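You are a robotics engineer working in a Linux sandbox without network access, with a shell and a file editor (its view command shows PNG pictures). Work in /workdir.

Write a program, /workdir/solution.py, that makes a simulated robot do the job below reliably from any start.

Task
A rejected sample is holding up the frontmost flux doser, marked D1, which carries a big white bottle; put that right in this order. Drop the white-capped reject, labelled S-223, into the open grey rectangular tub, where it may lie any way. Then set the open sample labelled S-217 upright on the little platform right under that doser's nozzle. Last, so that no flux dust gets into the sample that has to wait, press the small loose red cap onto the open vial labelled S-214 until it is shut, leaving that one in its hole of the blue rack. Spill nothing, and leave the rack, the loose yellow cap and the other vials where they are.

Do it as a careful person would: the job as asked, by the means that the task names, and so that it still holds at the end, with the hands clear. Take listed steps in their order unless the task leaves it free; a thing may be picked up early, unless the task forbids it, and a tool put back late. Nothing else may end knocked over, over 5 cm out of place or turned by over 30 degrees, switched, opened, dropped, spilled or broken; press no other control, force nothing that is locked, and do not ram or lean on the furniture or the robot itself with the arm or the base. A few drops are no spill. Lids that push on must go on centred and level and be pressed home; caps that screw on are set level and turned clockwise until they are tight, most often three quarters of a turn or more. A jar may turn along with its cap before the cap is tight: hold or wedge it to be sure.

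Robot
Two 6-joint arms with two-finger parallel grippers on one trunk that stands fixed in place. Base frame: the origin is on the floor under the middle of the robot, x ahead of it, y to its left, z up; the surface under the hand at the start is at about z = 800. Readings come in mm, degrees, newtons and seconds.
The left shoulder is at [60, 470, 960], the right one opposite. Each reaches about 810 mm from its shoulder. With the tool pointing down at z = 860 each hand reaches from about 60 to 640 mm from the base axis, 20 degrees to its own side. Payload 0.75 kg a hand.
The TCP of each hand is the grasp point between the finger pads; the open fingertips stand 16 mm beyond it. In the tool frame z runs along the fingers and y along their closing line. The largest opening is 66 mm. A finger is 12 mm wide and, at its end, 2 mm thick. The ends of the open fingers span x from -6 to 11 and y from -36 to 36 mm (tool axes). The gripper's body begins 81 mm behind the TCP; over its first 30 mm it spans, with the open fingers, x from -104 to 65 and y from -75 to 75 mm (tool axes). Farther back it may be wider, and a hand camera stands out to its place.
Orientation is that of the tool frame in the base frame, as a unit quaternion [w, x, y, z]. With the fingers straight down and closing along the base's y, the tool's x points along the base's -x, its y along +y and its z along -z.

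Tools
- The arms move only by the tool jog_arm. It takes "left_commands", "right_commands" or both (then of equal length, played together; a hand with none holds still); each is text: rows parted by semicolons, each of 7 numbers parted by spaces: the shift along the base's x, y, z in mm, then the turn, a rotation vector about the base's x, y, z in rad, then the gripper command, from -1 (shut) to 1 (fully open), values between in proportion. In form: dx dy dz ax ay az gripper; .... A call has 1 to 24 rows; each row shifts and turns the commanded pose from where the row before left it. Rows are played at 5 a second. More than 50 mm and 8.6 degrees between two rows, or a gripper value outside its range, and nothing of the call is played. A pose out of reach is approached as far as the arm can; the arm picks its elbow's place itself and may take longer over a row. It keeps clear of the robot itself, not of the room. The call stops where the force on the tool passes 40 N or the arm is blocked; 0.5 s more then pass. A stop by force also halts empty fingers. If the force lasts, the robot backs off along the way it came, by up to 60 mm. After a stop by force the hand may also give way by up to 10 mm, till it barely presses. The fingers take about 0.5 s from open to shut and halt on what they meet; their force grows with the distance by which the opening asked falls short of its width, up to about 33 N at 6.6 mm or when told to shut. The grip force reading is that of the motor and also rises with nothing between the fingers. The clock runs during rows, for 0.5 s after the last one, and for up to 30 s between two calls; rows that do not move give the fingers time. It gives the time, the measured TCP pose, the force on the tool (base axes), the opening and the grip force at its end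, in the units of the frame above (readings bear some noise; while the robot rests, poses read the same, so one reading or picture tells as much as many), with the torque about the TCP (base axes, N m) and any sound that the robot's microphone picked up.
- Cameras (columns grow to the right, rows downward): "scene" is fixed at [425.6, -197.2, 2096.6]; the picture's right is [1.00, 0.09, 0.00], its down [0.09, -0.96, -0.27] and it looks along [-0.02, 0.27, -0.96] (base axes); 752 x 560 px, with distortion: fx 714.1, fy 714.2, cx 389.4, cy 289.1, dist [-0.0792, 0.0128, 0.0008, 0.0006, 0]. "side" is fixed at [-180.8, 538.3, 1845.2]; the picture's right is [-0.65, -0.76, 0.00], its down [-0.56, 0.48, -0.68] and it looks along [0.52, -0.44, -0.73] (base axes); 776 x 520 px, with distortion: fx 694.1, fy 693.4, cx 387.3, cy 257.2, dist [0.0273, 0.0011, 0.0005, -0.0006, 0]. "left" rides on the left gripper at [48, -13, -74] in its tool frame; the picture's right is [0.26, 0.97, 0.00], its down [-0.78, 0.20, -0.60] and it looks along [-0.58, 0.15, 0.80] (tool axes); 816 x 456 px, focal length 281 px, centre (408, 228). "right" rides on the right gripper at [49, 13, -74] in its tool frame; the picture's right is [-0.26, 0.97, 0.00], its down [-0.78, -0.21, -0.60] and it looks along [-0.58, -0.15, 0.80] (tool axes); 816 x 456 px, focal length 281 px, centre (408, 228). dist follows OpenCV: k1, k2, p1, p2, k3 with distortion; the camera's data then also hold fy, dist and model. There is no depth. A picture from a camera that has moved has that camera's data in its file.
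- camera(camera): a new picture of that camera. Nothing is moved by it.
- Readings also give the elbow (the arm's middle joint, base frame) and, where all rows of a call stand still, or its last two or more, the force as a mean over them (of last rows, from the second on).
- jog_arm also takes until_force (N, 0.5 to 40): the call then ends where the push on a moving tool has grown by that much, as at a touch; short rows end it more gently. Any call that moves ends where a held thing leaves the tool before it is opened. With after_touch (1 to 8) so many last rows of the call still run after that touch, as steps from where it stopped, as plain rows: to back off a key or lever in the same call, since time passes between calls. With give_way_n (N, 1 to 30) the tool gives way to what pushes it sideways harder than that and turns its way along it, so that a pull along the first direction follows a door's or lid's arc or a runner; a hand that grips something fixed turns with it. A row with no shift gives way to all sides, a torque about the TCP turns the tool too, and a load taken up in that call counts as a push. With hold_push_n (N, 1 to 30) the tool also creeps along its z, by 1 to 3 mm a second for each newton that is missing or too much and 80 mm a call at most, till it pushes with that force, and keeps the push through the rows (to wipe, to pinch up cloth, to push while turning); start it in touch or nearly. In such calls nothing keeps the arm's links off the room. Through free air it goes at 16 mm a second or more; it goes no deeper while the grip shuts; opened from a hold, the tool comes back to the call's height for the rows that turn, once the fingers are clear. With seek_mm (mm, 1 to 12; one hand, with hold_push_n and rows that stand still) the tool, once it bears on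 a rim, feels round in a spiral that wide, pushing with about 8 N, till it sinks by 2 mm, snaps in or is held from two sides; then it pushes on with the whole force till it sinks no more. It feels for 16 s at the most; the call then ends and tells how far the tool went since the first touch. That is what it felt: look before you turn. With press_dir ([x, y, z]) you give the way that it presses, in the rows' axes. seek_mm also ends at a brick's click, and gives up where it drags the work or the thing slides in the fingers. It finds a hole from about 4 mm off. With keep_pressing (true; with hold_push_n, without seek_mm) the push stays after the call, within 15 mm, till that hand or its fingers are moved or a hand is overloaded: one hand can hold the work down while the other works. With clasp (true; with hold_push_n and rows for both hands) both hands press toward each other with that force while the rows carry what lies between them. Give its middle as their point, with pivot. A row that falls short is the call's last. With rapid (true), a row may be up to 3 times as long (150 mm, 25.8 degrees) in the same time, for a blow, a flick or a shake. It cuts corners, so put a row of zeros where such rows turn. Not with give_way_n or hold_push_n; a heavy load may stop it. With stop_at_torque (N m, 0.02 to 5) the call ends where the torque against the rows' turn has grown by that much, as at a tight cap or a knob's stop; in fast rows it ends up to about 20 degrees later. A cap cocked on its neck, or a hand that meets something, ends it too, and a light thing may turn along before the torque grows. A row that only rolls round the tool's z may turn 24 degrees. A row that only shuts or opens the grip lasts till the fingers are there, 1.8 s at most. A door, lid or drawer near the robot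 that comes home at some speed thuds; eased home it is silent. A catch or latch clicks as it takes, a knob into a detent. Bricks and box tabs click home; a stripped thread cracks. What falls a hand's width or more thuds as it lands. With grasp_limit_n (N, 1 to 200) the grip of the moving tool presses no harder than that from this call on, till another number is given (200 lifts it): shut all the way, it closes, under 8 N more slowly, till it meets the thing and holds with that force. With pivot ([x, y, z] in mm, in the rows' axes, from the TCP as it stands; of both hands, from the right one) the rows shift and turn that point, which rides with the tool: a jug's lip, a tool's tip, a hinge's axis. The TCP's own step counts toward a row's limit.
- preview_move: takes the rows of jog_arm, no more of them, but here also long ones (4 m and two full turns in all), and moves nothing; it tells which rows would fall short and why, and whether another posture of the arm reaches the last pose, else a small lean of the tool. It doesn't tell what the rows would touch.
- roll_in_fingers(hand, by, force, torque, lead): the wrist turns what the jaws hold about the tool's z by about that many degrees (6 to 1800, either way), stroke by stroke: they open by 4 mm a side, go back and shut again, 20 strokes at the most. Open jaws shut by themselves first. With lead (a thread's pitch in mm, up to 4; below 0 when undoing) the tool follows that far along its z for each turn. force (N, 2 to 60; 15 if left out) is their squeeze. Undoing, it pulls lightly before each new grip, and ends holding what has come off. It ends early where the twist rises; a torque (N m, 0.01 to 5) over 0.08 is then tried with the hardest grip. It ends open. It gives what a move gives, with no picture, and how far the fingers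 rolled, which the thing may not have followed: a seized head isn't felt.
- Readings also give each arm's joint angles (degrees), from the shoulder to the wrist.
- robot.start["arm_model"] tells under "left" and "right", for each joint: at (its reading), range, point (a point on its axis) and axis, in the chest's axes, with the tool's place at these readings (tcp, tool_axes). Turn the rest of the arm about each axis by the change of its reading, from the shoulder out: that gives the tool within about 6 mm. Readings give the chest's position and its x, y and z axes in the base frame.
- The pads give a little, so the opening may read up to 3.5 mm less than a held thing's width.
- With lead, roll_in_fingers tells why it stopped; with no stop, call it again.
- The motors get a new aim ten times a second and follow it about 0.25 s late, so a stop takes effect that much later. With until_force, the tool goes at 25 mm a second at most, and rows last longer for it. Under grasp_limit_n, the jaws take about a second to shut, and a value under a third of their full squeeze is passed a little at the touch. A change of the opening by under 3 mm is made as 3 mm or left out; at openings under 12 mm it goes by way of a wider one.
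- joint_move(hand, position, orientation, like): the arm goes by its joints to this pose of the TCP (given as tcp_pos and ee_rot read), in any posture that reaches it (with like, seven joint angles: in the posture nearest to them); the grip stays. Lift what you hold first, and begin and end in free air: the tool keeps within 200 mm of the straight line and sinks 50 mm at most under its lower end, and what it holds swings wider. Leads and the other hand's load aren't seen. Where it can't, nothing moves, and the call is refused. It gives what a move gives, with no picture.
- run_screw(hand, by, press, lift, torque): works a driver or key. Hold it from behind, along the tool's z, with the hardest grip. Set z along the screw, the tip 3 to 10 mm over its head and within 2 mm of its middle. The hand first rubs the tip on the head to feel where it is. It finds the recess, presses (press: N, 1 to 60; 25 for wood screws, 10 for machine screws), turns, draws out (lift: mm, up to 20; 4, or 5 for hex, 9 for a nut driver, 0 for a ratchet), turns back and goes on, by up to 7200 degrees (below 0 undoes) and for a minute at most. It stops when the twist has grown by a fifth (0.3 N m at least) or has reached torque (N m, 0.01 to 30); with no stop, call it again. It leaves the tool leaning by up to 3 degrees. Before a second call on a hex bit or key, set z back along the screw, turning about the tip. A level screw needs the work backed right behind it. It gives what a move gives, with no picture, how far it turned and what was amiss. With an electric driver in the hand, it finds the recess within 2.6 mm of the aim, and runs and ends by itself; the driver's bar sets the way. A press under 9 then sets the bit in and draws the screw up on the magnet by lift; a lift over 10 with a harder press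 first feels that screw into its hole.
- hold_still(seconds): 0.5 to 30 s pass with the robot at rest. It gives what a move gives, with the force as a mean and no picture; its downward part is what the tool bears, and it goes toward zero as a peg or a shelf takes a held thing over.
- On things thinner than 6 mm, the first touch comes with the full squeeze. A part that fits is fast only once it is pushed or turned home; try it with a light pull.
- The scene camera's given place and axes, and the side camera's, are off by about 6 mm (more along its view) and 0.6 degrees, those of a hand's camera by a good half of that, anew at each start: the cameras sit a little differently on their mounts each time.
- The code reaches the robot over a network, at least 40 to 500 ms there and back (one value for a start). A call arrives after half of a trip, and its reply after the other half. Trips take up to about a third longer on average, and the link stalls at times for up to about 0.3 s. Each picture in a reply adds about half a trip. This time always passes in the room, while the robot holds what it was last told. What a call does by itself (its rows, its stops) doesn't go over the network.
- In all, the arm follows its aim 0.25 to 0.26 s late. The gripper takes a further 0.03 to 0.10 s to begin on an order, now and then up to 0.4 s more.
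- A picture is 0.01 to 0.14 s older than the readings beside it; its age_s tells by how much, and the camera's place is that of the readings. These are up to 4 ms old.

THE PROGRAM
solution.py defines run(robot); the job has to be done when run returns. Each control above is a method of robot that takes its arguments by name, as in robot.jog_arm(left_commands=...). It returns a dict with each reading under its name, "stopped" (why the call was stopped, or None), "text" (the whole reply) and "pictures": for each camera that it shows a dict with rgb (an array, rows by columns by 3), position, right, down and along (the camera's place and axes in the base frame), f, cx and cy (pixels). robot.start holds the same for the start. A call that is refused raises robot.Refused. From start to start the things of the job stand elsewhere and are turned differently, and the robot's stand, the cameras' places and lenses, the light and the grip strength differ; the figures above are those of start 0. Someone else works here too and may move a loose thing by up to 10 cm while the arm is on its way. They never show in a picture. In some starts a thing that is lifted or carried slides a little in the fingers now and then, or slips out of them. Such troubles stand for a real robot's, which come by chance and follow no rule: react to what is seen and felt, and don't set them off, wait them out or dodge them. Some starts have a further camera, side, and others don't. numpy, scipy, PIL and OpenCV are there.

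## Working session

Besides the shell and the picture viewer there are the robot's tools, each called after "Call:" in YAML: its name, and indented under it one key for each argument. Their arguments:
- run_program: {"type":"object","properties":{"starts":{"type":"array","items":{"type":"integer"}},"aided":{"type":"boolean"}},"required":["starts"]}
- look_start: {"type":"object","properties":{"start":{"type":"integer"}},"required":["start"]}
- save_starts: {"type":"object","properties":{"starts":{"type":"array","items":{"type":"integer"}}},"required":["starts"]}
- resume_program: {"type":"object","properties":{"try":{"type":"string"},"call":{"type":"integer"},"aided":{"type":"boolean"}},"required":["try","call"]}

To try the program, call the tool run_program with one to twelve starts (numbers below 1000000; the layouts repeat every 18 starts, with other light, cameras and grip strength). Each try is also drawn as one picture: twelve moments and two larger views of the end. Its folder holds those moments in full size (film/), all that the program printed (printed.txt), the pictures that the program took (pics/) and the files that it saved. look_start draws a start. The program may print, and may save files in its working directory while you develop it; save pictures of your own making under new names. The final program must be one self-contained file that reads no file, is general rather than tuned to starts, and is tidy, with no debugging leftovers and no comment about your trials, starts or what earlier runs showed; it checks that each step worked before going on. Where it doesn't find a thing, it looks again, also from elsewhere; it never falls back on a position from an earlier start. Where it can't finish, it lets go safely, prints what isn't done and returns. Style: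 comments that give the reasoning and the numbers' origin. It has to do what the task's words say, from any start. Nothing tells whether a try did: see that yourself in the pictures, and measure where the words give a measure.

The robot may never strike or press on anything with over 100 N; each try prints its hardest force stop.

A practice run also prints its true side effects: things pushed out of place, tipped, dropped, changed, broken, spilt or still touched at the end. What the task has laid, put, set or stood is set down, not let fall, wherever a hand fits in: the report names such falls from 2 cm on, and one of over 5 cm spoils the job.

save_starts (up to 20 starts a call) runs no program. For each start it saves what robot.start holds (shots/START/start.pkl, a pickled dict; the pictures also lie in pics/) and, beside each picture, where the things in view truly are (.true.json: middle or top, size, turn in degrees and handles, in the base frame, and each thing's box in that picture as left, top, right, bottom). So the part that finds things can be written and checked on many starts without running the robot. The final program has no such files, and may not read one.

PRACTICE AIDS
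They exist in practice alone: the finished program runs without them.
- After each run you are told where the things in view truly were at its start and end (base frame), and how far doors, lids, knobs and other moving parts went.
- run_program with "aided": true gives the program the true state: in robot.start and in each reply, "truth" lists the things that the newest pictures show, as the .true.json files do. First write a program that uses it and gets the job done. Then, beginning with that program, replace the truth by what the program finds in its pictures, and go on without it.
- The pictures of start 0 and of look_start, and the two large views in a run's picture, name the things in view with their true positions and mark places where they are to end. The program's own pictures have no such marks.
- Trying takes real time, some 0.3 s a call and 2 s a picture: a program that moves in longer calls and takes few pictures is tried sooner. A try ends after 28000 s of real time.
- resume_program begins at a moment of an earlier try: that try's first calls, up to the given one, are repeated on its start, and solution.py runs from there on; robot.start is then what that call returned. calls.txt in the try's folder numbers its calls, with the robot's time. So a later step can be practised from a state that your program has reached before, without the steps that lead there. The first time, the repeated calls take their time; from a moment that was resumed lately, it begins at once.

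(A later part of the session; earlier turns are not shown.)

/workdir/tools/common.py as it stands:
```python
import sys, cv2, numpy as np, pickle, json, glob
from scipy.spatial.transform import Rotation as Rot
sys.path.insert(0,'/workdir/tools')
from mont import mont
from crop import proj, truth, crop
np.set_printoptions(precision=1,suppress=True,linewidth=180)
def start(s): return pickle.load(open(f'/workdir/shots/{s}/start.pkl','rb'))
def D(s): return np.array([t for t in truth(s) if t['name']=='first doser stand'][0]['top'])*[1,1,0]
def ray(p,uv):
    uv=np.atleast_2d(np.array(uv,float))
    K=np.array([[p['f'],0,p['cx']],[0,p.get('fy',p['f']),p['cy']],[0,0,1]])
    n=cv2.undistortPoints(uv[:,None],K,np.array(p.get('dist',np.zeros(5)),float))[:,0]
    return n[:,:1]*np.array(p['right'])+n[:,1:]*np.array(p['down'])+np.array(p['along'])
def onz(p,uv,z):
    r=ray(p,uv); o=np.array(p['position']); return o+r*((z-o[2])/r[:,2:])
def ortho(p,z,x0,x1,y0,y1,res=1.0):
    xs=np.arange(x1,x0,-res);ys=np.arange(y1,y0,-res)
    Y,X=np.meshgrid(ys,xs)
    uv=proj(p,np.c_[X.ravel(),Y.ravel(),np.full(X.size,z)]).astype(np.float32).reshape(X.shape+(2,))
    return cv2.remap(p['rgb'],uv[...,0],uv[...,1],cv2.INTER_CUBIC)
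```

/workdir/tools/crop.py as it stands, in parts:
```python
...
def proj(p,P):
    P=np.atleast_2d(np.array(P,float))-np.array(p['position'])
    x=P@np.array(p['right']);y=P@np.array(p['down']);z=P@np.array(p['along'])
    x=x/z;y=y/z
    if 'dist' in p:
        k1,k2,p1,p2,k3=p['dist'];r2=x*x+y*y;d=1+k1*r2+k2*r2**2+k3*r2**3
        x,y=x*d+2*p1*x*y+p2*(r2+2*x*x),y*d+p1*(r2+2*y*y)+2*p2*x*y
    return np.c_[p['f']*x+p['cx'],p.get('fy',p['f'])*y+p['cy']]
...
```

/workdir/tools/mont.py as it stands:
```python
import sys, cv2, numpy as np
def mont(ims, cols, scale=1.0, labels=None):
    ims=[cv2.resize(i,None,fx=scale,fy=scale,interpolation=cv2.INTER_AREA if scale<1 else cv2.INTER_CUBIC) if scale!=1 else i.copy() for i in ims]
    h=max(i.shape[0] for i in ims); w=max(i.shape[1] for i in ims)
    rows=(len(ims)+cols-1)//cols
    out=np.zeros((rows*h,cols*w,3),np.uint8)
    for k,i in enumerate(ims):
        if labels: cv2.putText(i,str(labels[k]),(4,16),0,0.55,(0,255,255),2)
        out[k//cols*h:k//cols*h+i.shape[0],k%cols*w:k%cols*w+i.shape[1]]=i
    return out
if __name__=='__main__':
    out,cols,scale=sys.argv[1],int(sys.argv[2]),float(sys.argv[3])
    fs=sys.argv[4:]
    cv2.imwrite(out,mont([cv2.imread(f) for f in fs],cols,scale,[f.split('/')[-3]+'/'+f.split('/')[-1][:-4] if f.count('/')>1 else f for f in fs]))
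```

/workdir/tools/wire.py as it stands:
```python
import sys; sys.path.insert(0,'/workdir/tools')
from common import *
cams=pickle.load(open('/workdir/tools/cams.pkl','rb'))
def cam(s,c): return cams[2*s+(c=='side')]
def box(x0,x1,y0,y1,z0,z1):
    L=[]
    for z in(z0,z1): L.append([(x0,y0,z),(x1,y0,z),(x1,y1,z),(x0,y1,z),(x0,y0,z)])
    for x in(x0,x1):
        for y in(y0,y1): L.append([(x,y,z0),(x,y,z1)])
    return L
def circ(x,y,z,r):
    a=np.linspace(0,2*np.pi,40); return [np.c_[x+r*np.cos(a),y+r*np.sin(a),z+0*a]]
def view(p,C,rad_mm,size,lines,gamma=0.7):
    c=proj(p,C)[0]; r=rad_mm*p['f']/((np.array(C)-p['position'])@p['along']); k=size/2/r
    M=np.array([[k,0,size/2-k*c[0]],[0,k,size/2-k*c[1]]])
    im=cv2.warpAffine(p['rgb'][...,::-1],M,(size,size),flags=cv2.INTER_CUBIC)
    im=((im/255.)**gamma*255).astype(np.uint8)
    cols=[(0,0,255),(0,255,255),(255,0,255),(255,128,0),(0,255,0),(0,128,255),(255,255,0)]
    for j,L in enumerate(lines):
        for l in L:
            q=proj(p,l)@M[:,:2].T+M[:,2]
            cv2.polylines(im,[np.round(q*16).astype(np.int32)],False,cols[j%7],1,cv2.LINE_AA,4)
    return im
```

View /workdir/view/a.png

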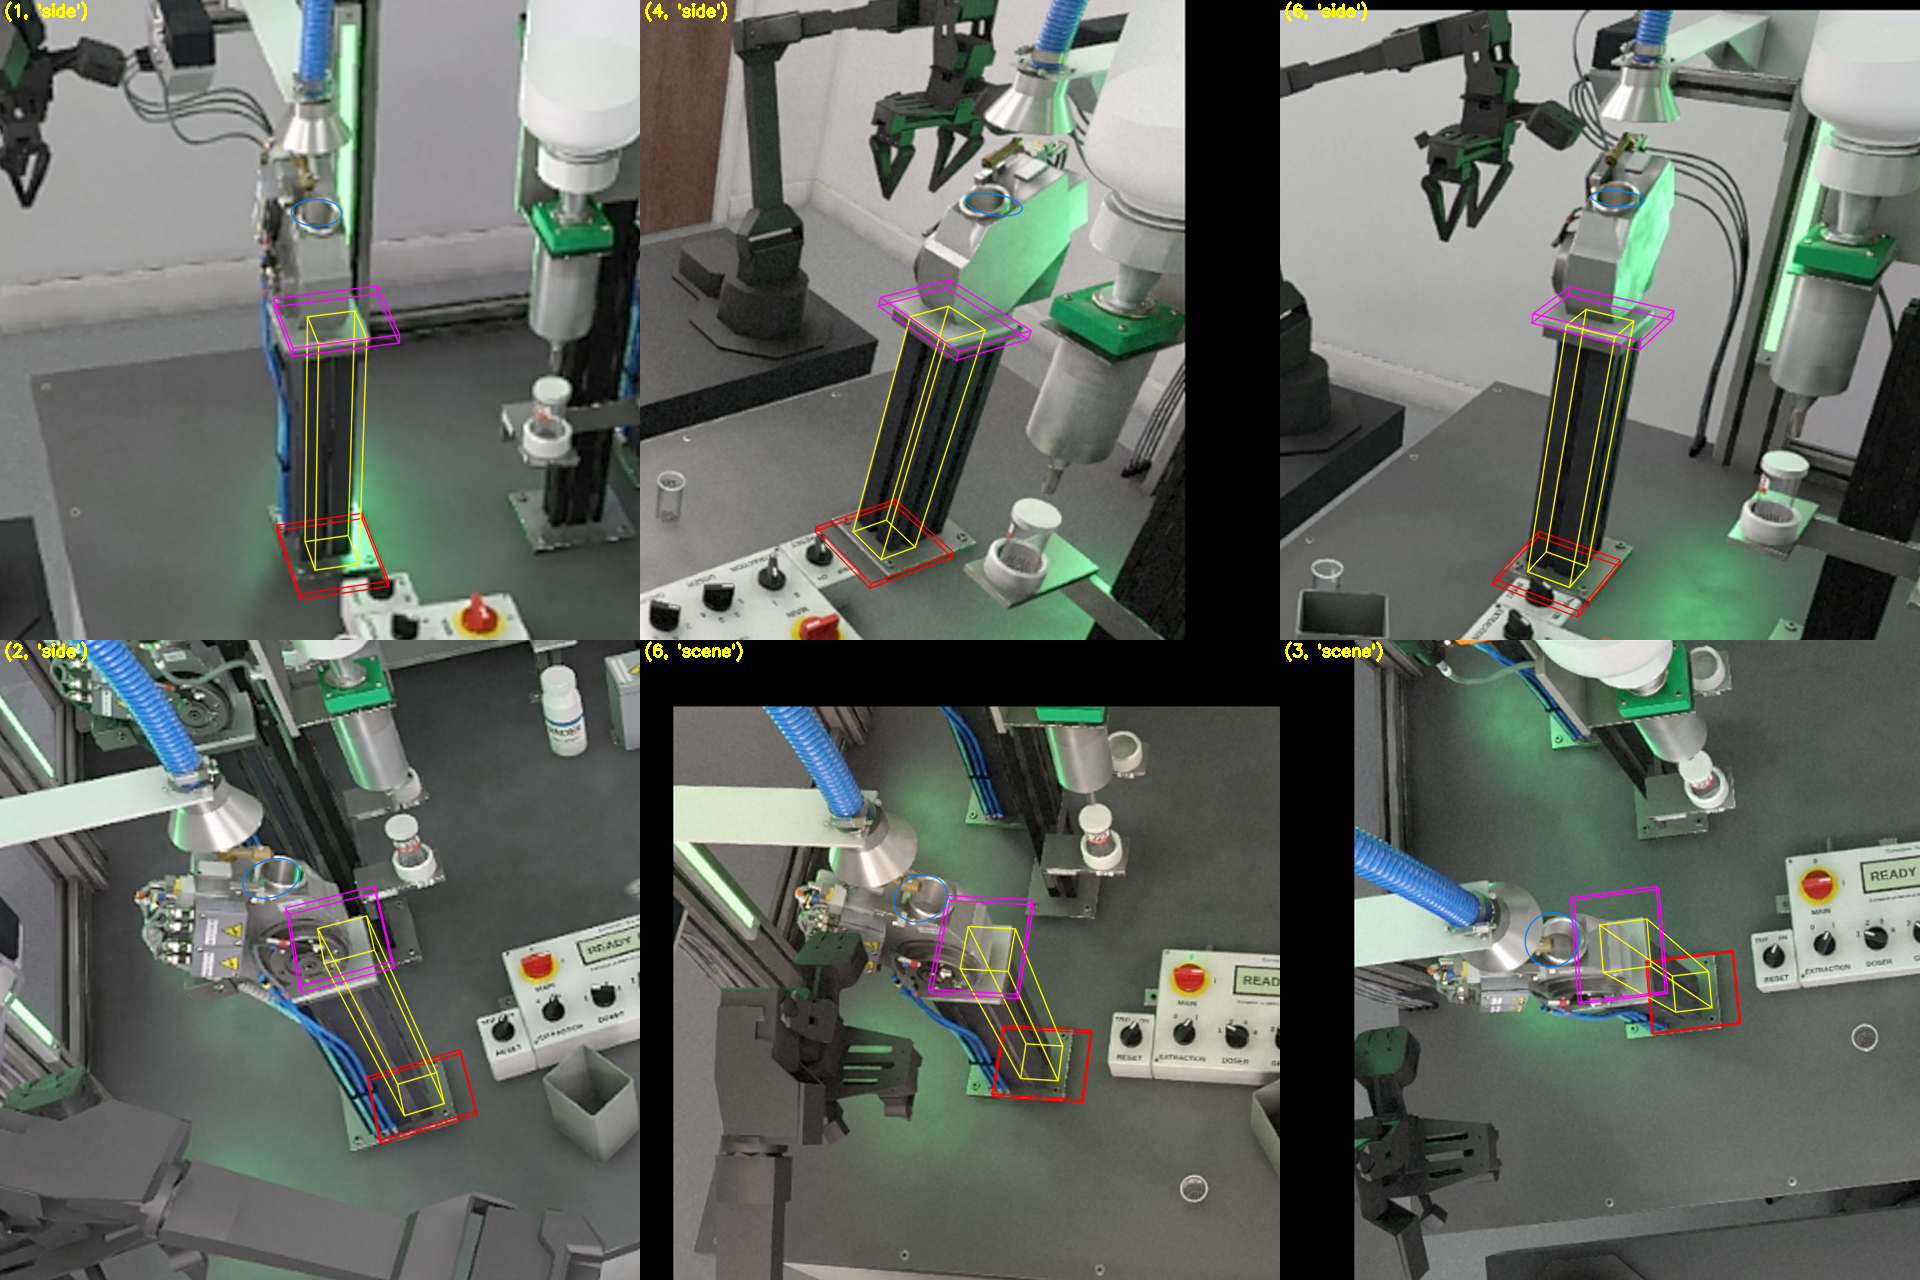

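```bash
cd /workdir; cat >> tools/wire.py <<'E'
def unview(p,C,rad_mm,size,uv):
    c=proj(p,C)[0]; r=rad_mm*p['f']/((np.array(C)-p['position'])@p['along']); k=size/2/r
    return (np.array(uv)%size-size/2)/k+c
def tri(obs):
    A=np.zeros((3,3));b=np.zeros(3)
    for p,uv in obs:
        d=ray(p,uv)[0];d/=np.linalg.norm(d);M=np.eye(3)-np.outer(d,d);A+=M;b+=M@p['position']
    X=np.linalg.solve(A,b); return X,np.array([np.linalg.norm(proj(p,X)[0]-uv) for p,uv in obs])
E
cat > /tmp/t.py <<'E'
import sys; sys.path.insert(0,'/workdir/tools')
from wire import *
V=[(1,'side'),(4,'side'),(6,'side'),(2,'side'),(6,'scene'),(3,'scene')]
def T(n,*uvs):
    o=[]
    for u in uvs:
        p=cam(*V[u[0]//640+3*(u[1]//640)]); o.append((p,unview(p,(-220,110,1100),330,640,u)))
    print(n,*tri(o))
T('plate x+y-',(957,350),(1625,345),(370,336),(1020,927),(1648,913))
T('plate x-y-',(891,303),(1543,323),(290,347),(1013,1008),(1656,1000))
T('hood',(317,143),(1028,118),(1637,108),(215,815),(873,850))
T('base x-y-',(840,533),(298,577),(458,1117),(1070,1102),(1721,1026))
T('base x+y+',(976,539),(1632,548))
T('base x-y+',(355,1149),(967,1093),(1629,1037))
T('head far',(143,893),(797,892),(1431,968))
T('head x+y+ top',(1087,180),(1673,160))
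T('nozzle tip',(557,370),(1050,490),(1794,437))
T('cyl bottom',(560,335),(1075,440),(1808,380))
T('green corner x+y-',(612,236),(1117,340),(1880,270),(390,690))
T('green corner x-y-',(547,245),(1051,295),(1793,250),(332,700))
T('plat x+y-',(573,460),(1008,603),(1782,555))
T('plat x-y-',(522,463),(965,564),(1729,533),(444,878),(1127,872))
T('plat x+y+',(1097,565),(1826,510))
T('plat x-y+',(500,412),(355,896),(1046,869))
T('hose',(312,10),(1058,10),(1655,10))
# gripper
ims=[]
def grip(d,h,off):
    q=d[h+'_ee_rot'];R=Rot.from_quat(q[1:]+q[:1]).as_matrix();t=np.array(d[h+'_tcp_pos'])-off
    L=[box(-6,11,-36,36,0,16),box(-30,35,-75,75,-111,-70),box(-125,-60,-25,25,-150,-95),box(35,65,-25,25,-95,-65),box(-30,30,-30,30,-200,-111)]
    return [[np.array(l)@R.T+t for l in b] for b in L],t
V=[(4,'side','left'),(4,'side','right'),(6,'side','left'),(5,'side','left'),(7,'side','left'),(11,'side','left')]
for s,c,h in V:
    L,t=grip(start(s),h,D(s)); ims.append(view(cam(s,c),t+[0,0,100],170,500,L,0.5))
cv2.imwrite('view/a.png',mont(ims,3,1,V))
E
python3 /tmp/t.py
```

```text
plate x+y- [-176.5   56.9 1104.3] [3.3 1.5 1.9 3.9 2. ]
plate x-y- [-265.9   53.5 1106.2] [2.8 4.  1.7 8.  3.1]
hood [-225.8  126.7 1304.6] [3.4 1.6 2.4 2.4 3. ]
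base x-y- [-255.7   45.3  798.5] [4.8 2.5 0.9 5.2 2.8]
base x+y+ [-160.5  174.7  809.4] [2.  1.9]
base x-y+ [-262.2  170.5  809.7] [0.8 0.8 0.1]
head far [-246.9  208.2 1262.9] [0.8 1.  0.4]
head x+y+ top [-205.1  203.6 1243.6] [1.3 1. ]
nozzle tip [   1.3   -0.7 1084.6] [1.  2.3 0.8]
cyl bottom [   0.2    1.1 1134.5] [3.4 5.1 2.5]
green corner x+y- [  23.6  -30.6 1246.8] [ 3.1  7.   9.  12. ]
green corner x-y- [ -35.9   -0.6 1247.9] [ 5.9 16.   1.2 13.6]
plat x+y- [ 21.3 -25.6 981.8] [0.3 0.7 1. ]
plat x-y- [-28.8 -28.5 986.4] [2.3 1.  3.3 0.6 2.9]
plat x+y+ [ 33.4  58.  997.8] [4.2 3.6]
plat x-y+ [-25.3  73.5 981.8] [1.4 3.6 3.3]
hose [-228.6  136.4 1404.8] [7.7 9.6 7.3]
```

View /workdir/view/a.png

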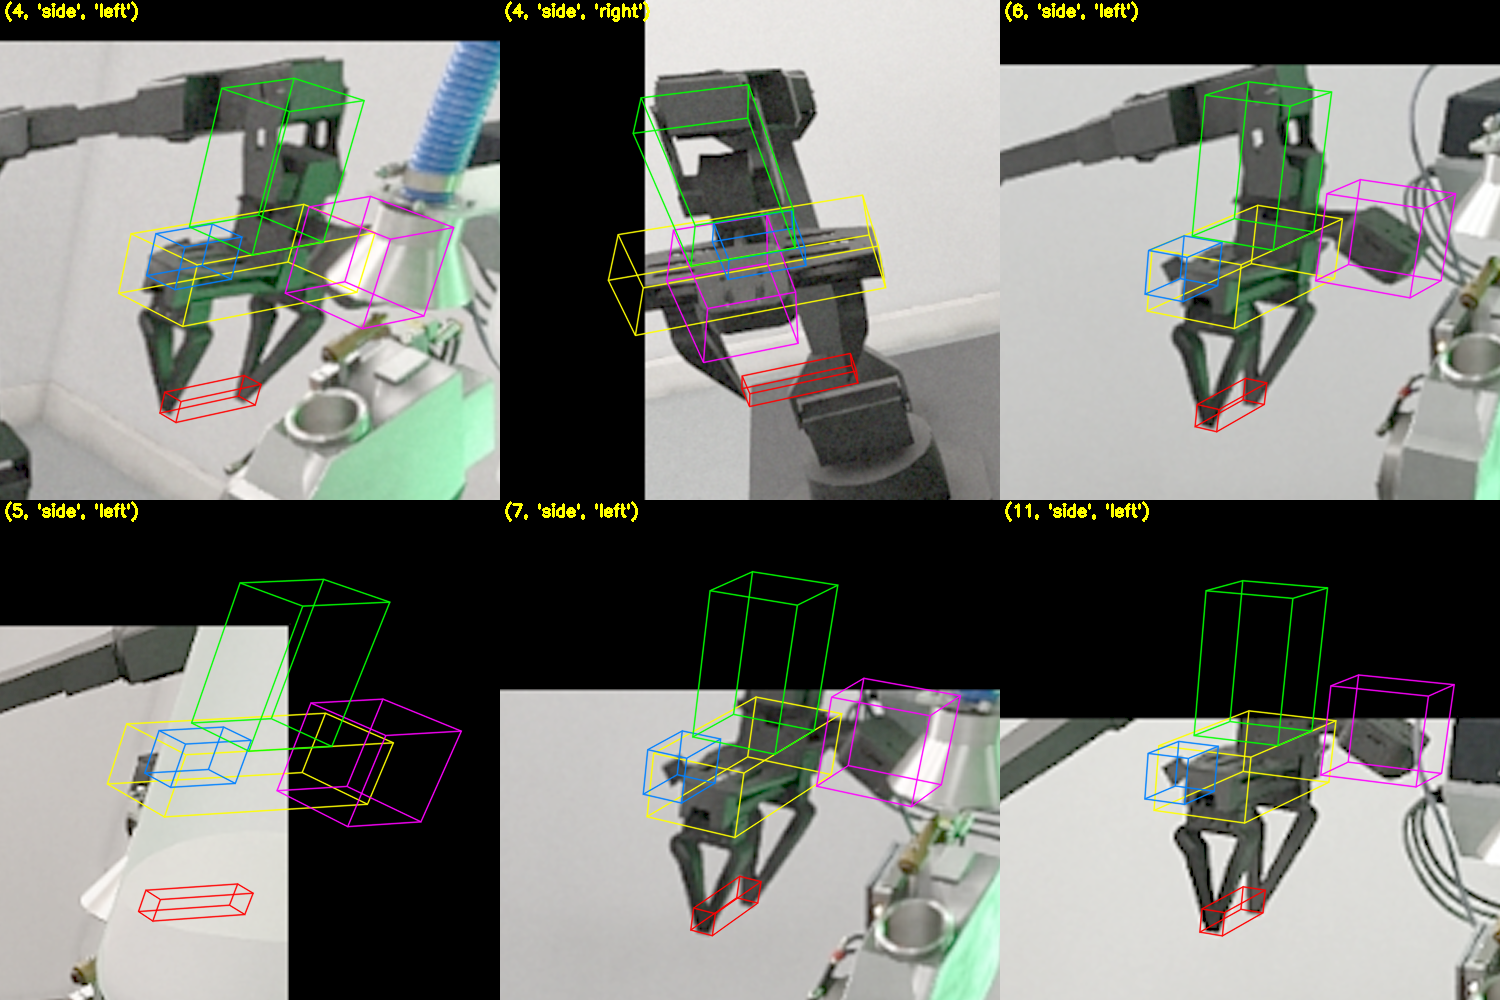

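```bash
cd /workdir; cat > solution.py <<'E'
import numpy as np, time, pickle
from scipy.spatial.transform import Rotation as Rot
def R_of(q): return Rot.from_quat([q[1],q[2],q[3],q[0]])
def tool(az,pitch):
    a,p=np.radians([az,pitch])
    z=np.array([np.cos(a)*np.cos(p),np.sin(a)*np.cos(p),-np.sin(p)]);y=np.array([-np.sin(a),np.cos(a),0])
    return Rot.from_matrix(np.c_[np.cross(y,z),y,z])
def run(robot):
    r=robot.start
    print([k for k in r]); print(r.get('truth'))
    def show(n,r):
        print(n,r['time_s'],r['left_tcp_pos'],r['left_ee_rot'],r['left_joint angles'],r['left_wrist_force'],r['stopped'],list(r['pictures']))
    for i in range(3):
        r=robot.jog_arm(left_commands='0 0 0 0 0 0 1'); show('zero',r)
    print(r['text'])
    for i in range(4):
        r=robot.jog_arm(left_commands='0 -2 0 0 0 0 1'); show('y-2',r)
    p=np.array([300,462,1160.]);R=tool(0,90)
    def go(p1,R1):
        nonlocal p,R
        d=np.array(p1)-p;w=(R1*R.inv()).as_rotvec();n=int(max(np.linalg.norm(d)/30,np.linalg.norm(w)/0.1))+1
        row=' '.join('%.4f'%v for v in np.r_[d/n,w/n])+' 1'
        r=robot.jog_arm(left_commands=';'.join([row]*n+['0 0 0 0 0 0 1']*2)); p=np.array(p1,float);R=R1; show(str(p1),r)
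        return r
    go([300,250,1160],tool(-30,90))
    go([380,120,1080],tool(-30,90))
    go([420,120,1080],tool(-10,80))
    go([480,160,1100],tool(10,50))
    go([560,200,1080],tool(20,30))
    r=go([600,260,1050],tool(25,20))
    print(r['text'])
    print(robot.preview_move(left_commands='300 0 0 0 0 0 1')['text'])
    r=robot.camera(camera='left'); print(r.keys(), r['text'])
    r=robot.camera(camera='scene')
    r=robot.camera(camera='side')
    print(robot.hold_still(seconds=0.5)['text'])
E
```

```text
(no output)
```

Call:
run_program:
  starts: [9]
  aided: true

```text
start 9: the program ran to its end; ended at 22 s after 18 calls; force stops 0; side effects: none; picture: runs/002_start9/film.png
truly, at the start (base frame, mm): rejected sample vial middle [706.0, 320.0, 1026.0], turned -90.0 degrees; reject tub middle [381.0, 31.0, 856.0], turned 42.0 degrees; sample vial middle [294.0, 177.0, 831.0], turned -43.0 degrees; first doser stand top [706.0, 320.0, 995.0], turned -90.0 degrees; sample vial middle [423.0, -172.0, 835.0], turned -90.0 degrees; front mixer cup middle [481.0, 433.0, 1206.0], turned to 0.0 degrees (shut 0.0, open 360.0); front mixer clamp middle [471.0, 434.0, 1268.0], turned to 0.0 degrees (shut 0.0, open 155.0); front clamp shoe middle [471.0, 453.0, 1273.0], slid to -0.0 (shut 0.0, open 4.0); jar lid middle [437.0, -475.0, 859.0], turned -90.0 degrees; jar lid middle [437.0, -390.0, 859.0], turned -90.0 degrees; limestone jar middle [437.0, -475.0, 831.0], turned -90.0 degrees; iron ore jar middle [437.0, -390.0, 831.0], turned -90.0 degrees; vial cap middle [423.0, -256.0, 865.0], turned -90.0 degrees; vial cap middle [350.0, -300.0, 804.0], turned -90.0 degrees; dosed sample vial middle [423.0, -256.0, 835.0], turned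 -90.0 degrees; sample spoon middle [472.0, -565.0, 807.0], turned 0.0 degrees
truly, at the end (base frame, mm): rejected sample vial middle [706.0, 320.0, 1026.0], turned -90.0 degrees; reject tub middle [381.0, 31.0, 856.0], turned 42.0 degrees; sample vial middle [294.0, 177.0, 831.0], turned -43.0 degrees; first doser stand top [706.0, 320.0, 995.0], turned -90.0 degrees; sample vial middle [423.0, -172.0, 835.0], turned -90.0 degrees; vial cap middle [706.0, 320.0, 1056.0], turned -90.0 degrees; main switch middle [610.0, 210.0, 859.0], turned to 90.0 degrees (shut 0.0, open 90.0); reset switch middle [521.0, 278.0, 860.0], turned to 60.0 degrees (shut 0.0, open 60.0); extraction switch middle [529.0, 210.0, 860.0], turned to 60.0 degrees (shut 0.0, open 60.0); doser dial middle [529.0, 142.0, 860.0], turned to 0.0 degrees (shut 0.0, open 135.0); front mixer cup middle [481.0, 433.0, 1206.0], turned to 0.0 degrees (shut 0.0, open 360.0); grams dial middle [529.0, 78.0, 860.0], turned to 0.0 degrees (shut 0.0, open 100.0); dosing cap middle [706.0, 320.0, 1286.0], turned -90.0 degrees; dose button middle [529.0, 22.0, 856.0], slid to -0.0 (shut 0.0, open 4.0); front mixer clamp middle [471.0, 434.0, 1268.0], turned to 0.0 degrees (shut 0.0, open 155.0); front clamp shoe middle [471.0, 453.0, 1273.0], slid to -0.0 (shut 0.0, open 4.0)
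truly, parts that move: front mixer cup turns from 0 (shut) to 360 (open) degrees: 0 at the start, 0 to 0 on the way, 0 at the end; front mixer clamp turns from 0 (shut) to 155 (open) degrees: 0 at the start, 0 to 0 on the way, 0 at the end; front clamp shoe slides from 0 (shut) to 4 (open) mm: -0 at the start, -0 to -0 on the way, -0 at the end; reset switch turns from 0 (shut) to 60 (open) degrees: 60 at the start, 60 to 60 on the way, 60 at the end; extraction switch turns from 0 (shut) to 60 (open) degrees: 60 at the start, 60 to 60 on the way, 60 at the end; doser dial turns from 0 (shut) to 135 (open) degrees: 0 at the start, 0 to 0 on the way, 0 at the end; grams dial turns from 0 (shut) to 100 (open) degrees: 0 at the start, 0 to 0 on the way, 0 at the end; dose button slides from 0 (shut) to 4 (open) mm: -0 at the start, -0 to -0 on the way, -0 at the end
[47.8, 25.6, 0.0, 50.5, -0.2, 104.5, 17.8] [-14.9, 17.1, -11.7] None []
[420, 120, 1080] 13.3 [416.8, 118.9, 1075.3] [0.08, 0.09, 0.993, 0.001] [47.0, 26.0, 0.0, 50.7, -6.1, 96.5, 35.6] [-14.2, 14.4, -7.7] None []
[480, 160, 1100] 15.8 [482.7, 156.5, 1077.9] [0.326, -0.075, 0.941, 0.047] [48.6, 19.3, 0.0, 68.6, -34.5, 74.4, 61.9] [13.0, -16.4, 5.0] None []
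[560, 200, 1080] 17.7 [558.8, 199.5, 1079.3] [0.49, -0.147, 0.854, 0.09] [44.4, 23.3, 0.0, 72.9, -59.4, 65.0, 81.6] [0.6, -2.1, 5.6] None []
[600, 260, 1050] 19.4 [597.8, 259.3, 1046.7] [0.56, -0.177, 0.8, 0.125] [38.3, 25.4, 0.0, 82.1, -76.5, 59.8, 98.8] [0.6, -2.6, 5.0] None []
time_s: 19.4
left_tcp_pos: [597.8, 259.3, 1046.7]
left_ee_rot: [0.56, -0.177, 0.8, 0.125]
left_wrist_force: [0.6, -2.6, 5.0]
left_mean force: [0.65, -2.04, 5.02]
left_wrist_torque: [0.02, 0.13, 0.22]
left_finger_gap: 66.0
left_gripper_force: 0.0
left_joint angles: [38.3, 25.4, 0.0, 82.1, -76.5, 59.8, 98.8]
left_elbow: [203.0, 357.0, 1205.0]
right_tcp_pos: [300.2, -470.5, 1158.8]
right_ee_rot: [-0.003, -0.001, 1.0, -0.001]
right_wrist_force: [0.6, -0.2, -0.1]
right_mean force: [-0.08, 0.35, -0.47]
right_wrist_torque: [-0.02, -0.1, 0.0]
right_finger_gap: 66.0
right_gripper_force: 0.1
right_joint angles: [0.0, -19.3, 0.0, 90.7, -0.1, 109.0, -0.2]
right_elbow: [16.9, -470.0, 1262.9]
left joints allow a turn about the tool's z of: [270.0, -70.0]
chest position: [-0.0, -0.1, 960.0]
chest axes: [[1.0, 0.0, 0.0], [0.0, 1.0, 0.0], [0.0, 0.0, 1.0]]
left hand would fall short: row 1 (row 1: the arm is stretched; short by 162.0 mm and 0.0 degrees; no clear posture reaches the last pose from here)
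dict_keys(['stopped', 'text', 'taken', 'truth', 'pictures']) taken
time_s: 21.8
left_tcp_pos: [597.6, 259.6, 1046.1]
left_ee_rot: [0.559, -0.177, 0.8, 0.126]
left_wrist_force: [-0.3, -0.8, 4.2]
left_mean force: [0.15, -0.97, 4.39]
left_wrist_torque: [0.03, 0.09, 0.22]
left_finger_gap: 66.0
left_gripper_force: 0.0
left_joint angles: [38.3, 25.5, 0.0, 82.1, -76.6, 59.8, 98.9]
left_elbow: [203.0, 357.0, 1205.0]
right_tcp_pos: [300.2, -470.6, 1158.8]
right_ee_rot: [-0.003, -0.001, 1.0, -0.001]
right_wrist_force: [-0.8, 0.1, -0.2]
right_mean force: [-0.66, -0.04, -0.43]
right_wrist_torque: [0.01, -0.08, -0.03]
right_finger_gap: 66.0
right_gripper_force: 0.0
right_joint angles: [0.0, -19.3, 0.0, 90.7, -0.1, 109.0, -0.2]
right_elbow: [16.9, -470.0, 1262.9]
chest position: [-0.0, -0.1, 960.0]
chest axes: [[1.0, 0.0, 0.0], [0.0, 1.0, 0.0], [0.0, 0.0, 1.0]]
```

```bash
cd /workdir; ls -R runs | head -40; cut -c1-400 runs/002_start9/printed.txt | head -50; cat runs/002_start9/calls.txt | cut -c1-150; python3 tools/mont.py view/a.png 2 1 runs/002_start9/pics/*.png
```

```text
runs:
002_start9

runs/002_start9:
calls.txt
film
film.png
pics
printed.txt
solution.py

runs/002_start9/film:
00_0s.png
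01_0s.png
02_5s.png
03_5s.png
04_11s.png
05_11s.png
06_18s.png
07_18s.png
08_20s.png
09_20s.png
10_22s.png
11_22s.png

runs/002_start9/pics:
000_left.json
000_left.png
000_right.json
000_right.png
000_scene.json
000_scene.png
000_side.json
000_side.png
018_left.json
018_left.png
019_scene.json
019_scene.png
020_side.json
020_side.png
['stopped', 'text', 'time_s', 'left_tcp_pos', 'left_ee_rot', 'left_wrist_force', 'left_wrist_torque', 'left_finger_gap', 'left_gripper_force', 'left_joint angles', 'left_elbow', 'right_tcp_pos', 'right_ee_rot', 'right_wrist_force', 'right_wrist_torque', 'right_finger_gap', 'right_gripper_force', 'right_joint angles', 'right_elbow', 'chest position', 'chest axes', 'truth', 'pictures', 'arm_model']
[{'name': 'rejected sample vial', 'centre': [706.0, 320.0, 1026.0], 'size': [32.0, 31.0, 62.0], 'yaw': -90.0, 'tilt': 0, 'foot_top_z': [995.0, 1057.0]}, {'name': 'reject tub', 'centre': [381.0, 31.0, 856.0], 'size': [85.0, 70.0, 112.0], 'yaw': 42.0, 'tilt': 0, 'foot_top_z': [800.0, 912.0]}, {'name': 'sample vial', 'centre': [294.0, 177.0, 831.0], 'size': [32.0, 31.0, 62.0], 'yaw': -43.0, 'tilt': 0
zero 0.9 [301.0, 469.9, 1158.0] [-0.003, -0.001, 1.0, 0.001] [0.1, -19.2, 0.0, 90.8, -0.1, 108.9, 0.1] [-0.1, 0.9, -0.2] None []
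zero 1.8 [301.0, 469.9, 1158.0] [-0.003, -0.001, 1.0, 0.001] [0.1, -19.2, 0.0, 90.8, -0.1, 108.9, 0.1] [-1.5, 0.4, -0.9] None []
zero 2.7 [300.9, 469.9, 1158.0] [-0.003, -0.001, 1.0, 0.001] [0.1, -19.2, 0.0, 90.8, -0.1, 108.9, 0.1] [-0.1, -0.2, -0.8] None []
time_s: 2.7
left_tcp_pos: [300.9, 469.9, 1158.0]
left_ee_rot: [-0.003, -0.001, 1.0, 0.001]
left_wrist_force: [-0.1, -0.2, -0.8]
left_mean force: [-0.92, 0.55, -1.17]
left_wrist_torque: [-0.08, -0.23, -0.03]
left_finger_gap: 66.0
left_gripper_force: 0.1
left_joint angles: [0.1, -19.2, 0.0, 90.8, -0.1, 108.9, 0.1]
left_elbow: [17.0, 470.1, 1263.2]
right_tcp_pos: [300.4, -470.4, 1158.8]
right_ee_rot: [-0.002, -0.001, 1.0, -0.001]
right_wrist_force: [-0.8, -0.3, -1.5]
right_mean force: [-0.84, 0.57, -1.63]
right_wrist_torque: [-0.02, -0.22, -0.02]
right_finger_gap: 66.0
right_gripper_force: 0.1
right_joint angles: [0.0, -19.3, 0.0, 90.7, -0.1, 108.9, -0.2]
right_elbow: [16.9, -470.0, 1262.9]
left joints allow a turn about the tool's z of: [170.0, -170.0]
chest position: [-0.0, -0.1, 960.0]
chest axes: [[1.0, 0.0, 0.0], [0.0, 1.0, 0.0], [0.0, 0.0, 1.0]]
y-2 3.6 [300.6, 468.5, 1158.1] [-0.003, -0.001, 1.0, 0.001] [0.5, -19.2, 0.0, 90.8, -0.1, 108.9, 0.5] [-0.5, 1.4, -1.4] None []
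y-2 4.5 [300.7, 466.3, 1158.1] [-0.003, -0.001, 1.0, 0.001] [1.0, -19.2, 0.0, 90.8, -0.1, 108.9, 1.0] [2.2, 1.3, 4.1] None []
y-2 5.4 [300.4, 464.8, 1157.9] [-0.003, -0.001, 1.0, 0.001] [1.3, -19.2, 0.0, 90.8, -0.1, 108.9, 1.3] [-1.0, 0.9, -1.4] None []
y-2 6.4 [300.4, 462.4, 1157.8] [-0.003, -0.001, 1.0, 0.001] [1.9, -19.2, 0.0, 90.8, -0.1, 108.9, 1.9] [2.6, 1.1, 4.7] None []
[300, 250, 1160] 9.1 [300.4, 252.2, 1157.0] [-0.001, 0.256, 0.967, 0.003] [42.3, -3.6, 0.0, 75.4, -0.2, 108.5, 12.5] [-7.9, 8.8, -11.2] None []
[380, 120, 1080] 11.4 [378.4, 120.5, 1077.2] [-0.003, 0.258, 0.966, 0.004] [47.8, 25.6, 0.0, 50.5, -0.2, 104.5, 17.8] [-14.9, 17.1, -11.7] None []
[420, 120, 1080] 13.3 [416.8, 118.9, 1075.3] [0.08, 0.09, 0.993, 0.001] [47.0, 26.0, 0.0, 50.7, -6.1, 96.5, 35.6] [-14.2, 14.4, -7.7] None []
[480, 160, 1100] 15.8 [482.7, 156.5, 1077.9] [0.326, -0.075, 0.941, 0.047] [48.6, 19.3, 0.0, 68.6, -34.5, 74.4, 61.9] [13.0, -16.4, 5.0] None []
[560, 200, 1080] 17.7 [558.8, 199.5, 1079.3] [0.49, -0.147, 0.854, 0.09] [44.4, 23.3, 0.0, 72.9, -59.4, 65.0, 81.6] [0.6, -2.1, 5.6] None []
[600, 260, 1050] 19.4 [597.8, 259.3, 1046.7] [0.56, -0.177, 0.8, 0.125] [38.3, 25.4, 0.0, 82.1, -76.5, 59.8, 98.8] [0.6, -2.6, 5.0] None []
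time_s: 19.4
left_tcp_pos: [597.8, 259.3, 1046.7]
left_ee_rot: [0.56, -0.177, 0.8, 0.125]
left_wrist_force: [0.6, -2.6, 5.0]
left_mean force: [0.65, -2.04, 5.02]
left_wrist_torque: [0.02, 0.13, 0.22]
left_finger_gap: 66.0
left_gripper_force: 0.0
left_joint angles: [38.3, 25.4, 0.0, 82.1, -76.5, 59.8, 98.8]
left_elbow: [203.0, 357.0, 1205.0]
right_tcp_pos: [300.2, -470.5, 1158.8]
right_ee_rot: [-0.003, -0.001, 1.0, -0.001]
right_wrist_force: [0.6, -0.2, -0.1]
1 0.9 s jog_arm
2 1.8 s jog_arm
3 2.7 s jog_arm
4 3.6 s jog_arm
5 4.5 s jog_arm
6 5.4 s jog_arm
7 6.4 s jog_arm
8 9.1 s jog_arm
9 11.4 s jog_arm
10 13.3 s jog_arm
11 15.8 s jog_arm
12 17.7 s jog_arm
13 19.4 s jog_arm
14 19.6 s preview_move
15 19.9 s camera
16 20.2 s camera
17 20.5 s camera
18 21.8 s hold_still
```

View /workdir/view/a.png

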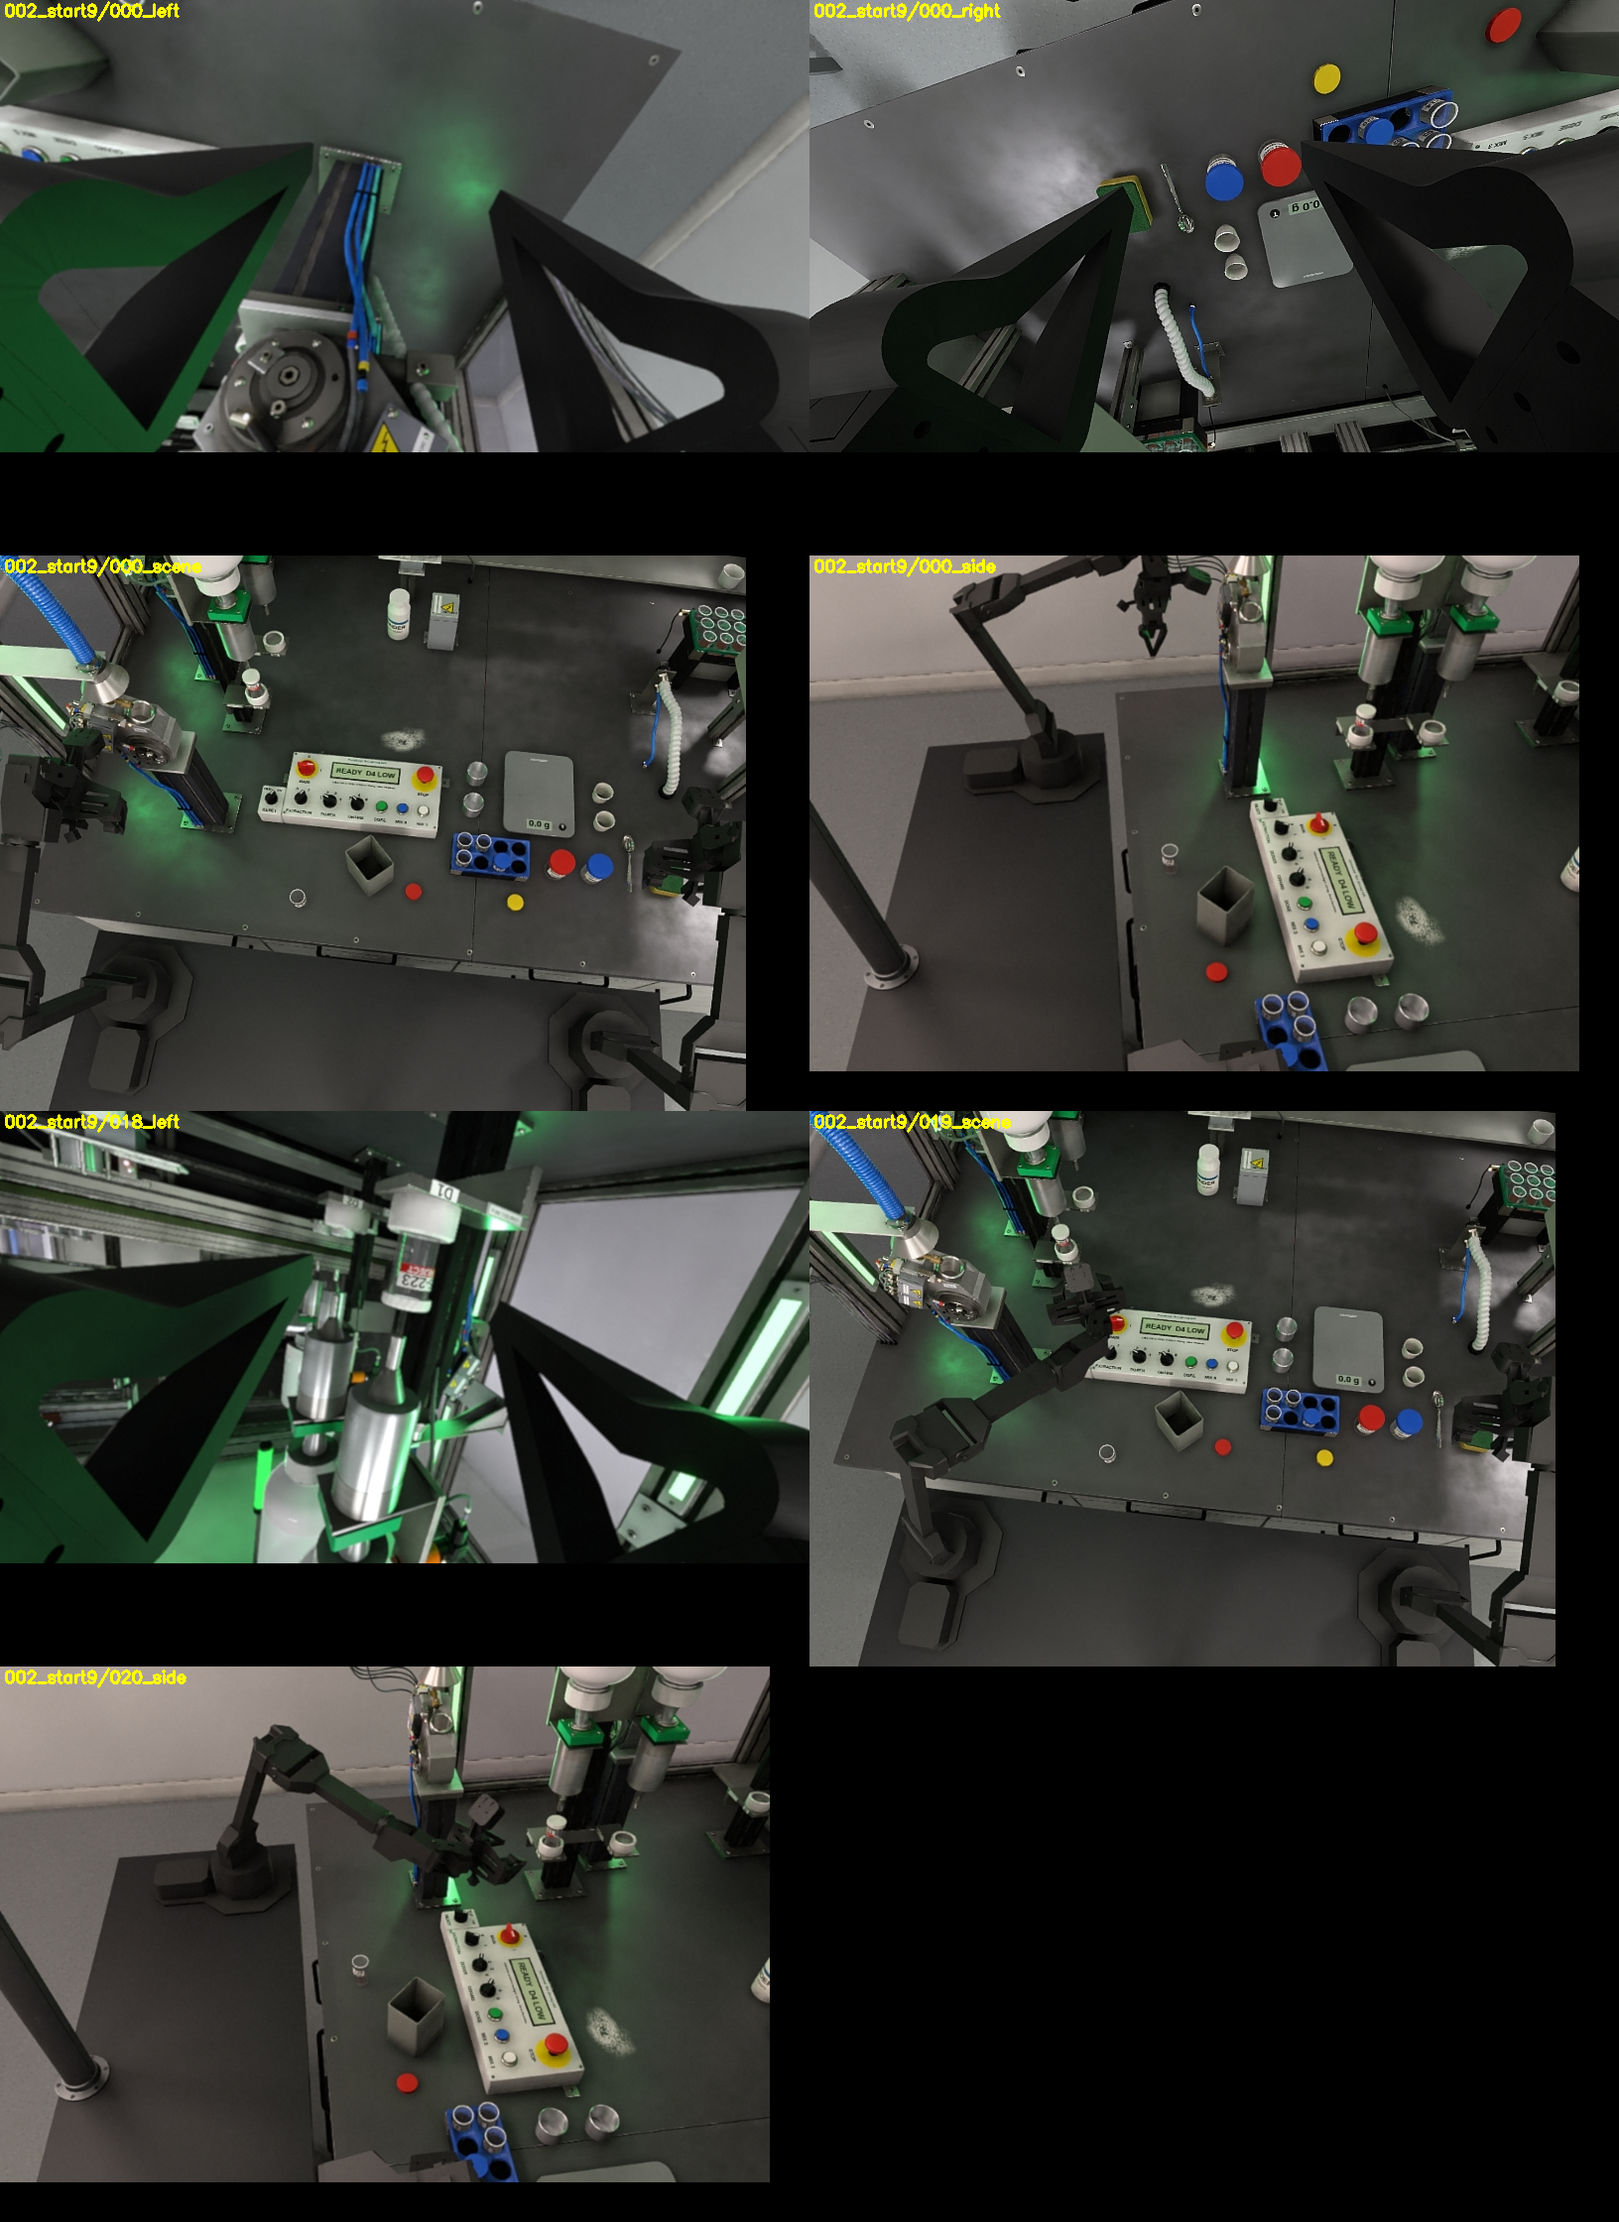

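```bash
cd /workdir; cat > tools/pnp.py <<'E'
import sys; sys.path.insert(0,'/workdir/tools')
from common import *
from scipy.optimize import least_squares
def adj(p,x):
    R=Rot.from_rotvec(x[3:6]).as_matrix();q=dict(p);q['position']=np.array(p['position'])+x[:3]
    for k in('right','down','along'):q[k]=R@np.array(p[k])
    return q
def shape(t):
    C=np.array(t['centre']);sx,sy,sz=t['size']
    if t['name'] in('reject tub','small vial rack'):
        Q=np.array([[a*sx/2,b*sy/2,c*sz/2] for a in(-1,1) for b in(-1,1) for c in(-1,1)])
        return Rot.from_euler('z',t['yaw'],degrees=True).apply(Q)+C
    a=np.linspace(0,6.28,60); r=sy/2
    return np.r_[np.c_[r*np.cos(a),r*np.sin(a),0*a+sz/2],np.c_[r*np.cos(a),r*np.sin(a),0*a-sz/2]]+C
def pnp(p,things):
    H,W=456,816
    T=[t for t in things if 'box' in t and 'size' in t and 'centre' in t and t['name'] in('jar lid','vial cap','sample vial','rejected sample vial','reject tub')]
    S=[shape(t) for t in T]
    def res(x):
        q=adj(p,x);o=[]
        for t,Q in zip(T,S):
            u=proj(q,Q);b=np.array(t['box'],float);e=np.r_[u.min(0),u.max(0)]-b
            e[(b<2)|(b>[W-2,H-2,W-2,H-2])]=0;o.append(e)
        return np.r_[np.concatenate(o)/0.7,x[:3]/12,x[3:]/0.1]
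    r=least_squares(res,np.zeros(6),loss='cauchy',x_scale=[5,5,5,.02,.02,.02])
    return r.x,len(T),np.median(np.abs(r.fun[:-6]))*.7
if __name__=='__main__':
  for s in range(18):
    d=start(s);p=d['pictures']['right']
    th=json.load(open(f'shots/{s}/pics/000_right.true.json'))['things']
    x,n,e=pnp(p,th); 
    tcp=np.array(d['right_tcp_pos']); tt=p['position']+x[:3]+Rot.from_rotvec(x[3:]).apply(tcp-p['position'])
    print(s,n,'%.2f'%e,'cam',x[:3],'rot',np.degrees(x[3:]),'tcp',tt-tcp)
E
python3 tools/pnp.py
cat > /tmp/t.py <<'E'
import sys; sys.path.insert(0,'/workdir/tools')
from common import *
ims=[];lab=[]
for h in('left','right'):
  for s in range(0,18,2):
    ims.append(((start(s)['pictures'][h]['rgb'][110:260,260:560,::-1]/255.)**.6*255).astype(np.uint8));lab.append(h[0]+str(s))
cv2.imwrite('view/a.png',mont(ims,5,1,lab))
E
python3 /tmp/t.py
```

```text
0 6 0.42 cam [0.6 7.6 4.9] rot [ 4.8 -2.  -0.8] tcp [ 3.  13.   5.7]
1 3 0.16 cam [-0.3 -0.4 -0.7] rot [3.1 0.8 1.4] tcp [-1.1  4.9 -2. ]
2 3 1.10 cam [7.5 1.9 5.1] rot [2.4 2.  0.4] tcp [4.9 5.5 3. ]
3 5 0.24 cam [2.9 9.4 1.3] rot [ 1.3 -0.1 -2.2] tcp [2.5 9.2 1.1]
4 5 0.31 cam [1.7 8.9 5.4] rot [-3.8  0.4  0.3] tcp [1.2 4.2 6.1]
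5 6 0.27 cam [2.4 2.4 5.8] rot [1.3 1.2 1.3] tcp [1.1 5.2 4.5]
6 6 0.23 cam [ 6.8  2.9 -2.7] rot [3.  1.8 2.2] tcp [ 4.8  8.6 -4.7]
7 4 0.22 cam [3.5 2.1 5.5] rot [-0.3 -1.1  1.2] tcp [5.1 2.6 6.5]
8 4 0.26 cam [0.2 1.4 0.5] rot [0.3 0.2 2.1] tcp [0.4 3.6 0.3]
9 6 0.18 cam [1.4 5.1 6.2] rot [ 2.6  1.3 -1.1] tcp [-0.6  7.5  4.6]
10 6 0.29 cam [3.4 2.  1.9] rot [0.3 1.4 0.2] tcp [1.5 2.6 0.6]
11 6 0.26 cam [3.9 2.9 3.7] rot [0.2 0.1 1. ] tcp [4.  4.  3.6]
12 5 0.23 cam [4.4 2.4 3.5] rot [0.4 1.2 4.4] tcp [3.7 6.6 2.4]
13 5 0.43 cam [14.7  1.3 -1.7] rot [-1.   2.   1.1] tcp [12.3  0.8 -3.1]
14 5 0.36 cam [ 1.5 -6.8  8.7] rot [2.4 2.9 2.8] tcp [-1.8 -1.3  5.8]
15 4 0.20 cam [ 2.2 12.9  1.1] rot [ 1.8 -0.6 -3.3] tcp [ 2.3 12.5  1.2]
16 4 0.15 cam [ 1.   3.1 10.4] rot [-0.9  0.7  1.6] tcp [ 0.5  3.3 10.1]
17 4 0.32 cam [9.8 0.5 6.4] rot [1.1 3.3 0.5] tcp [5.5 2.5 3.5]
```

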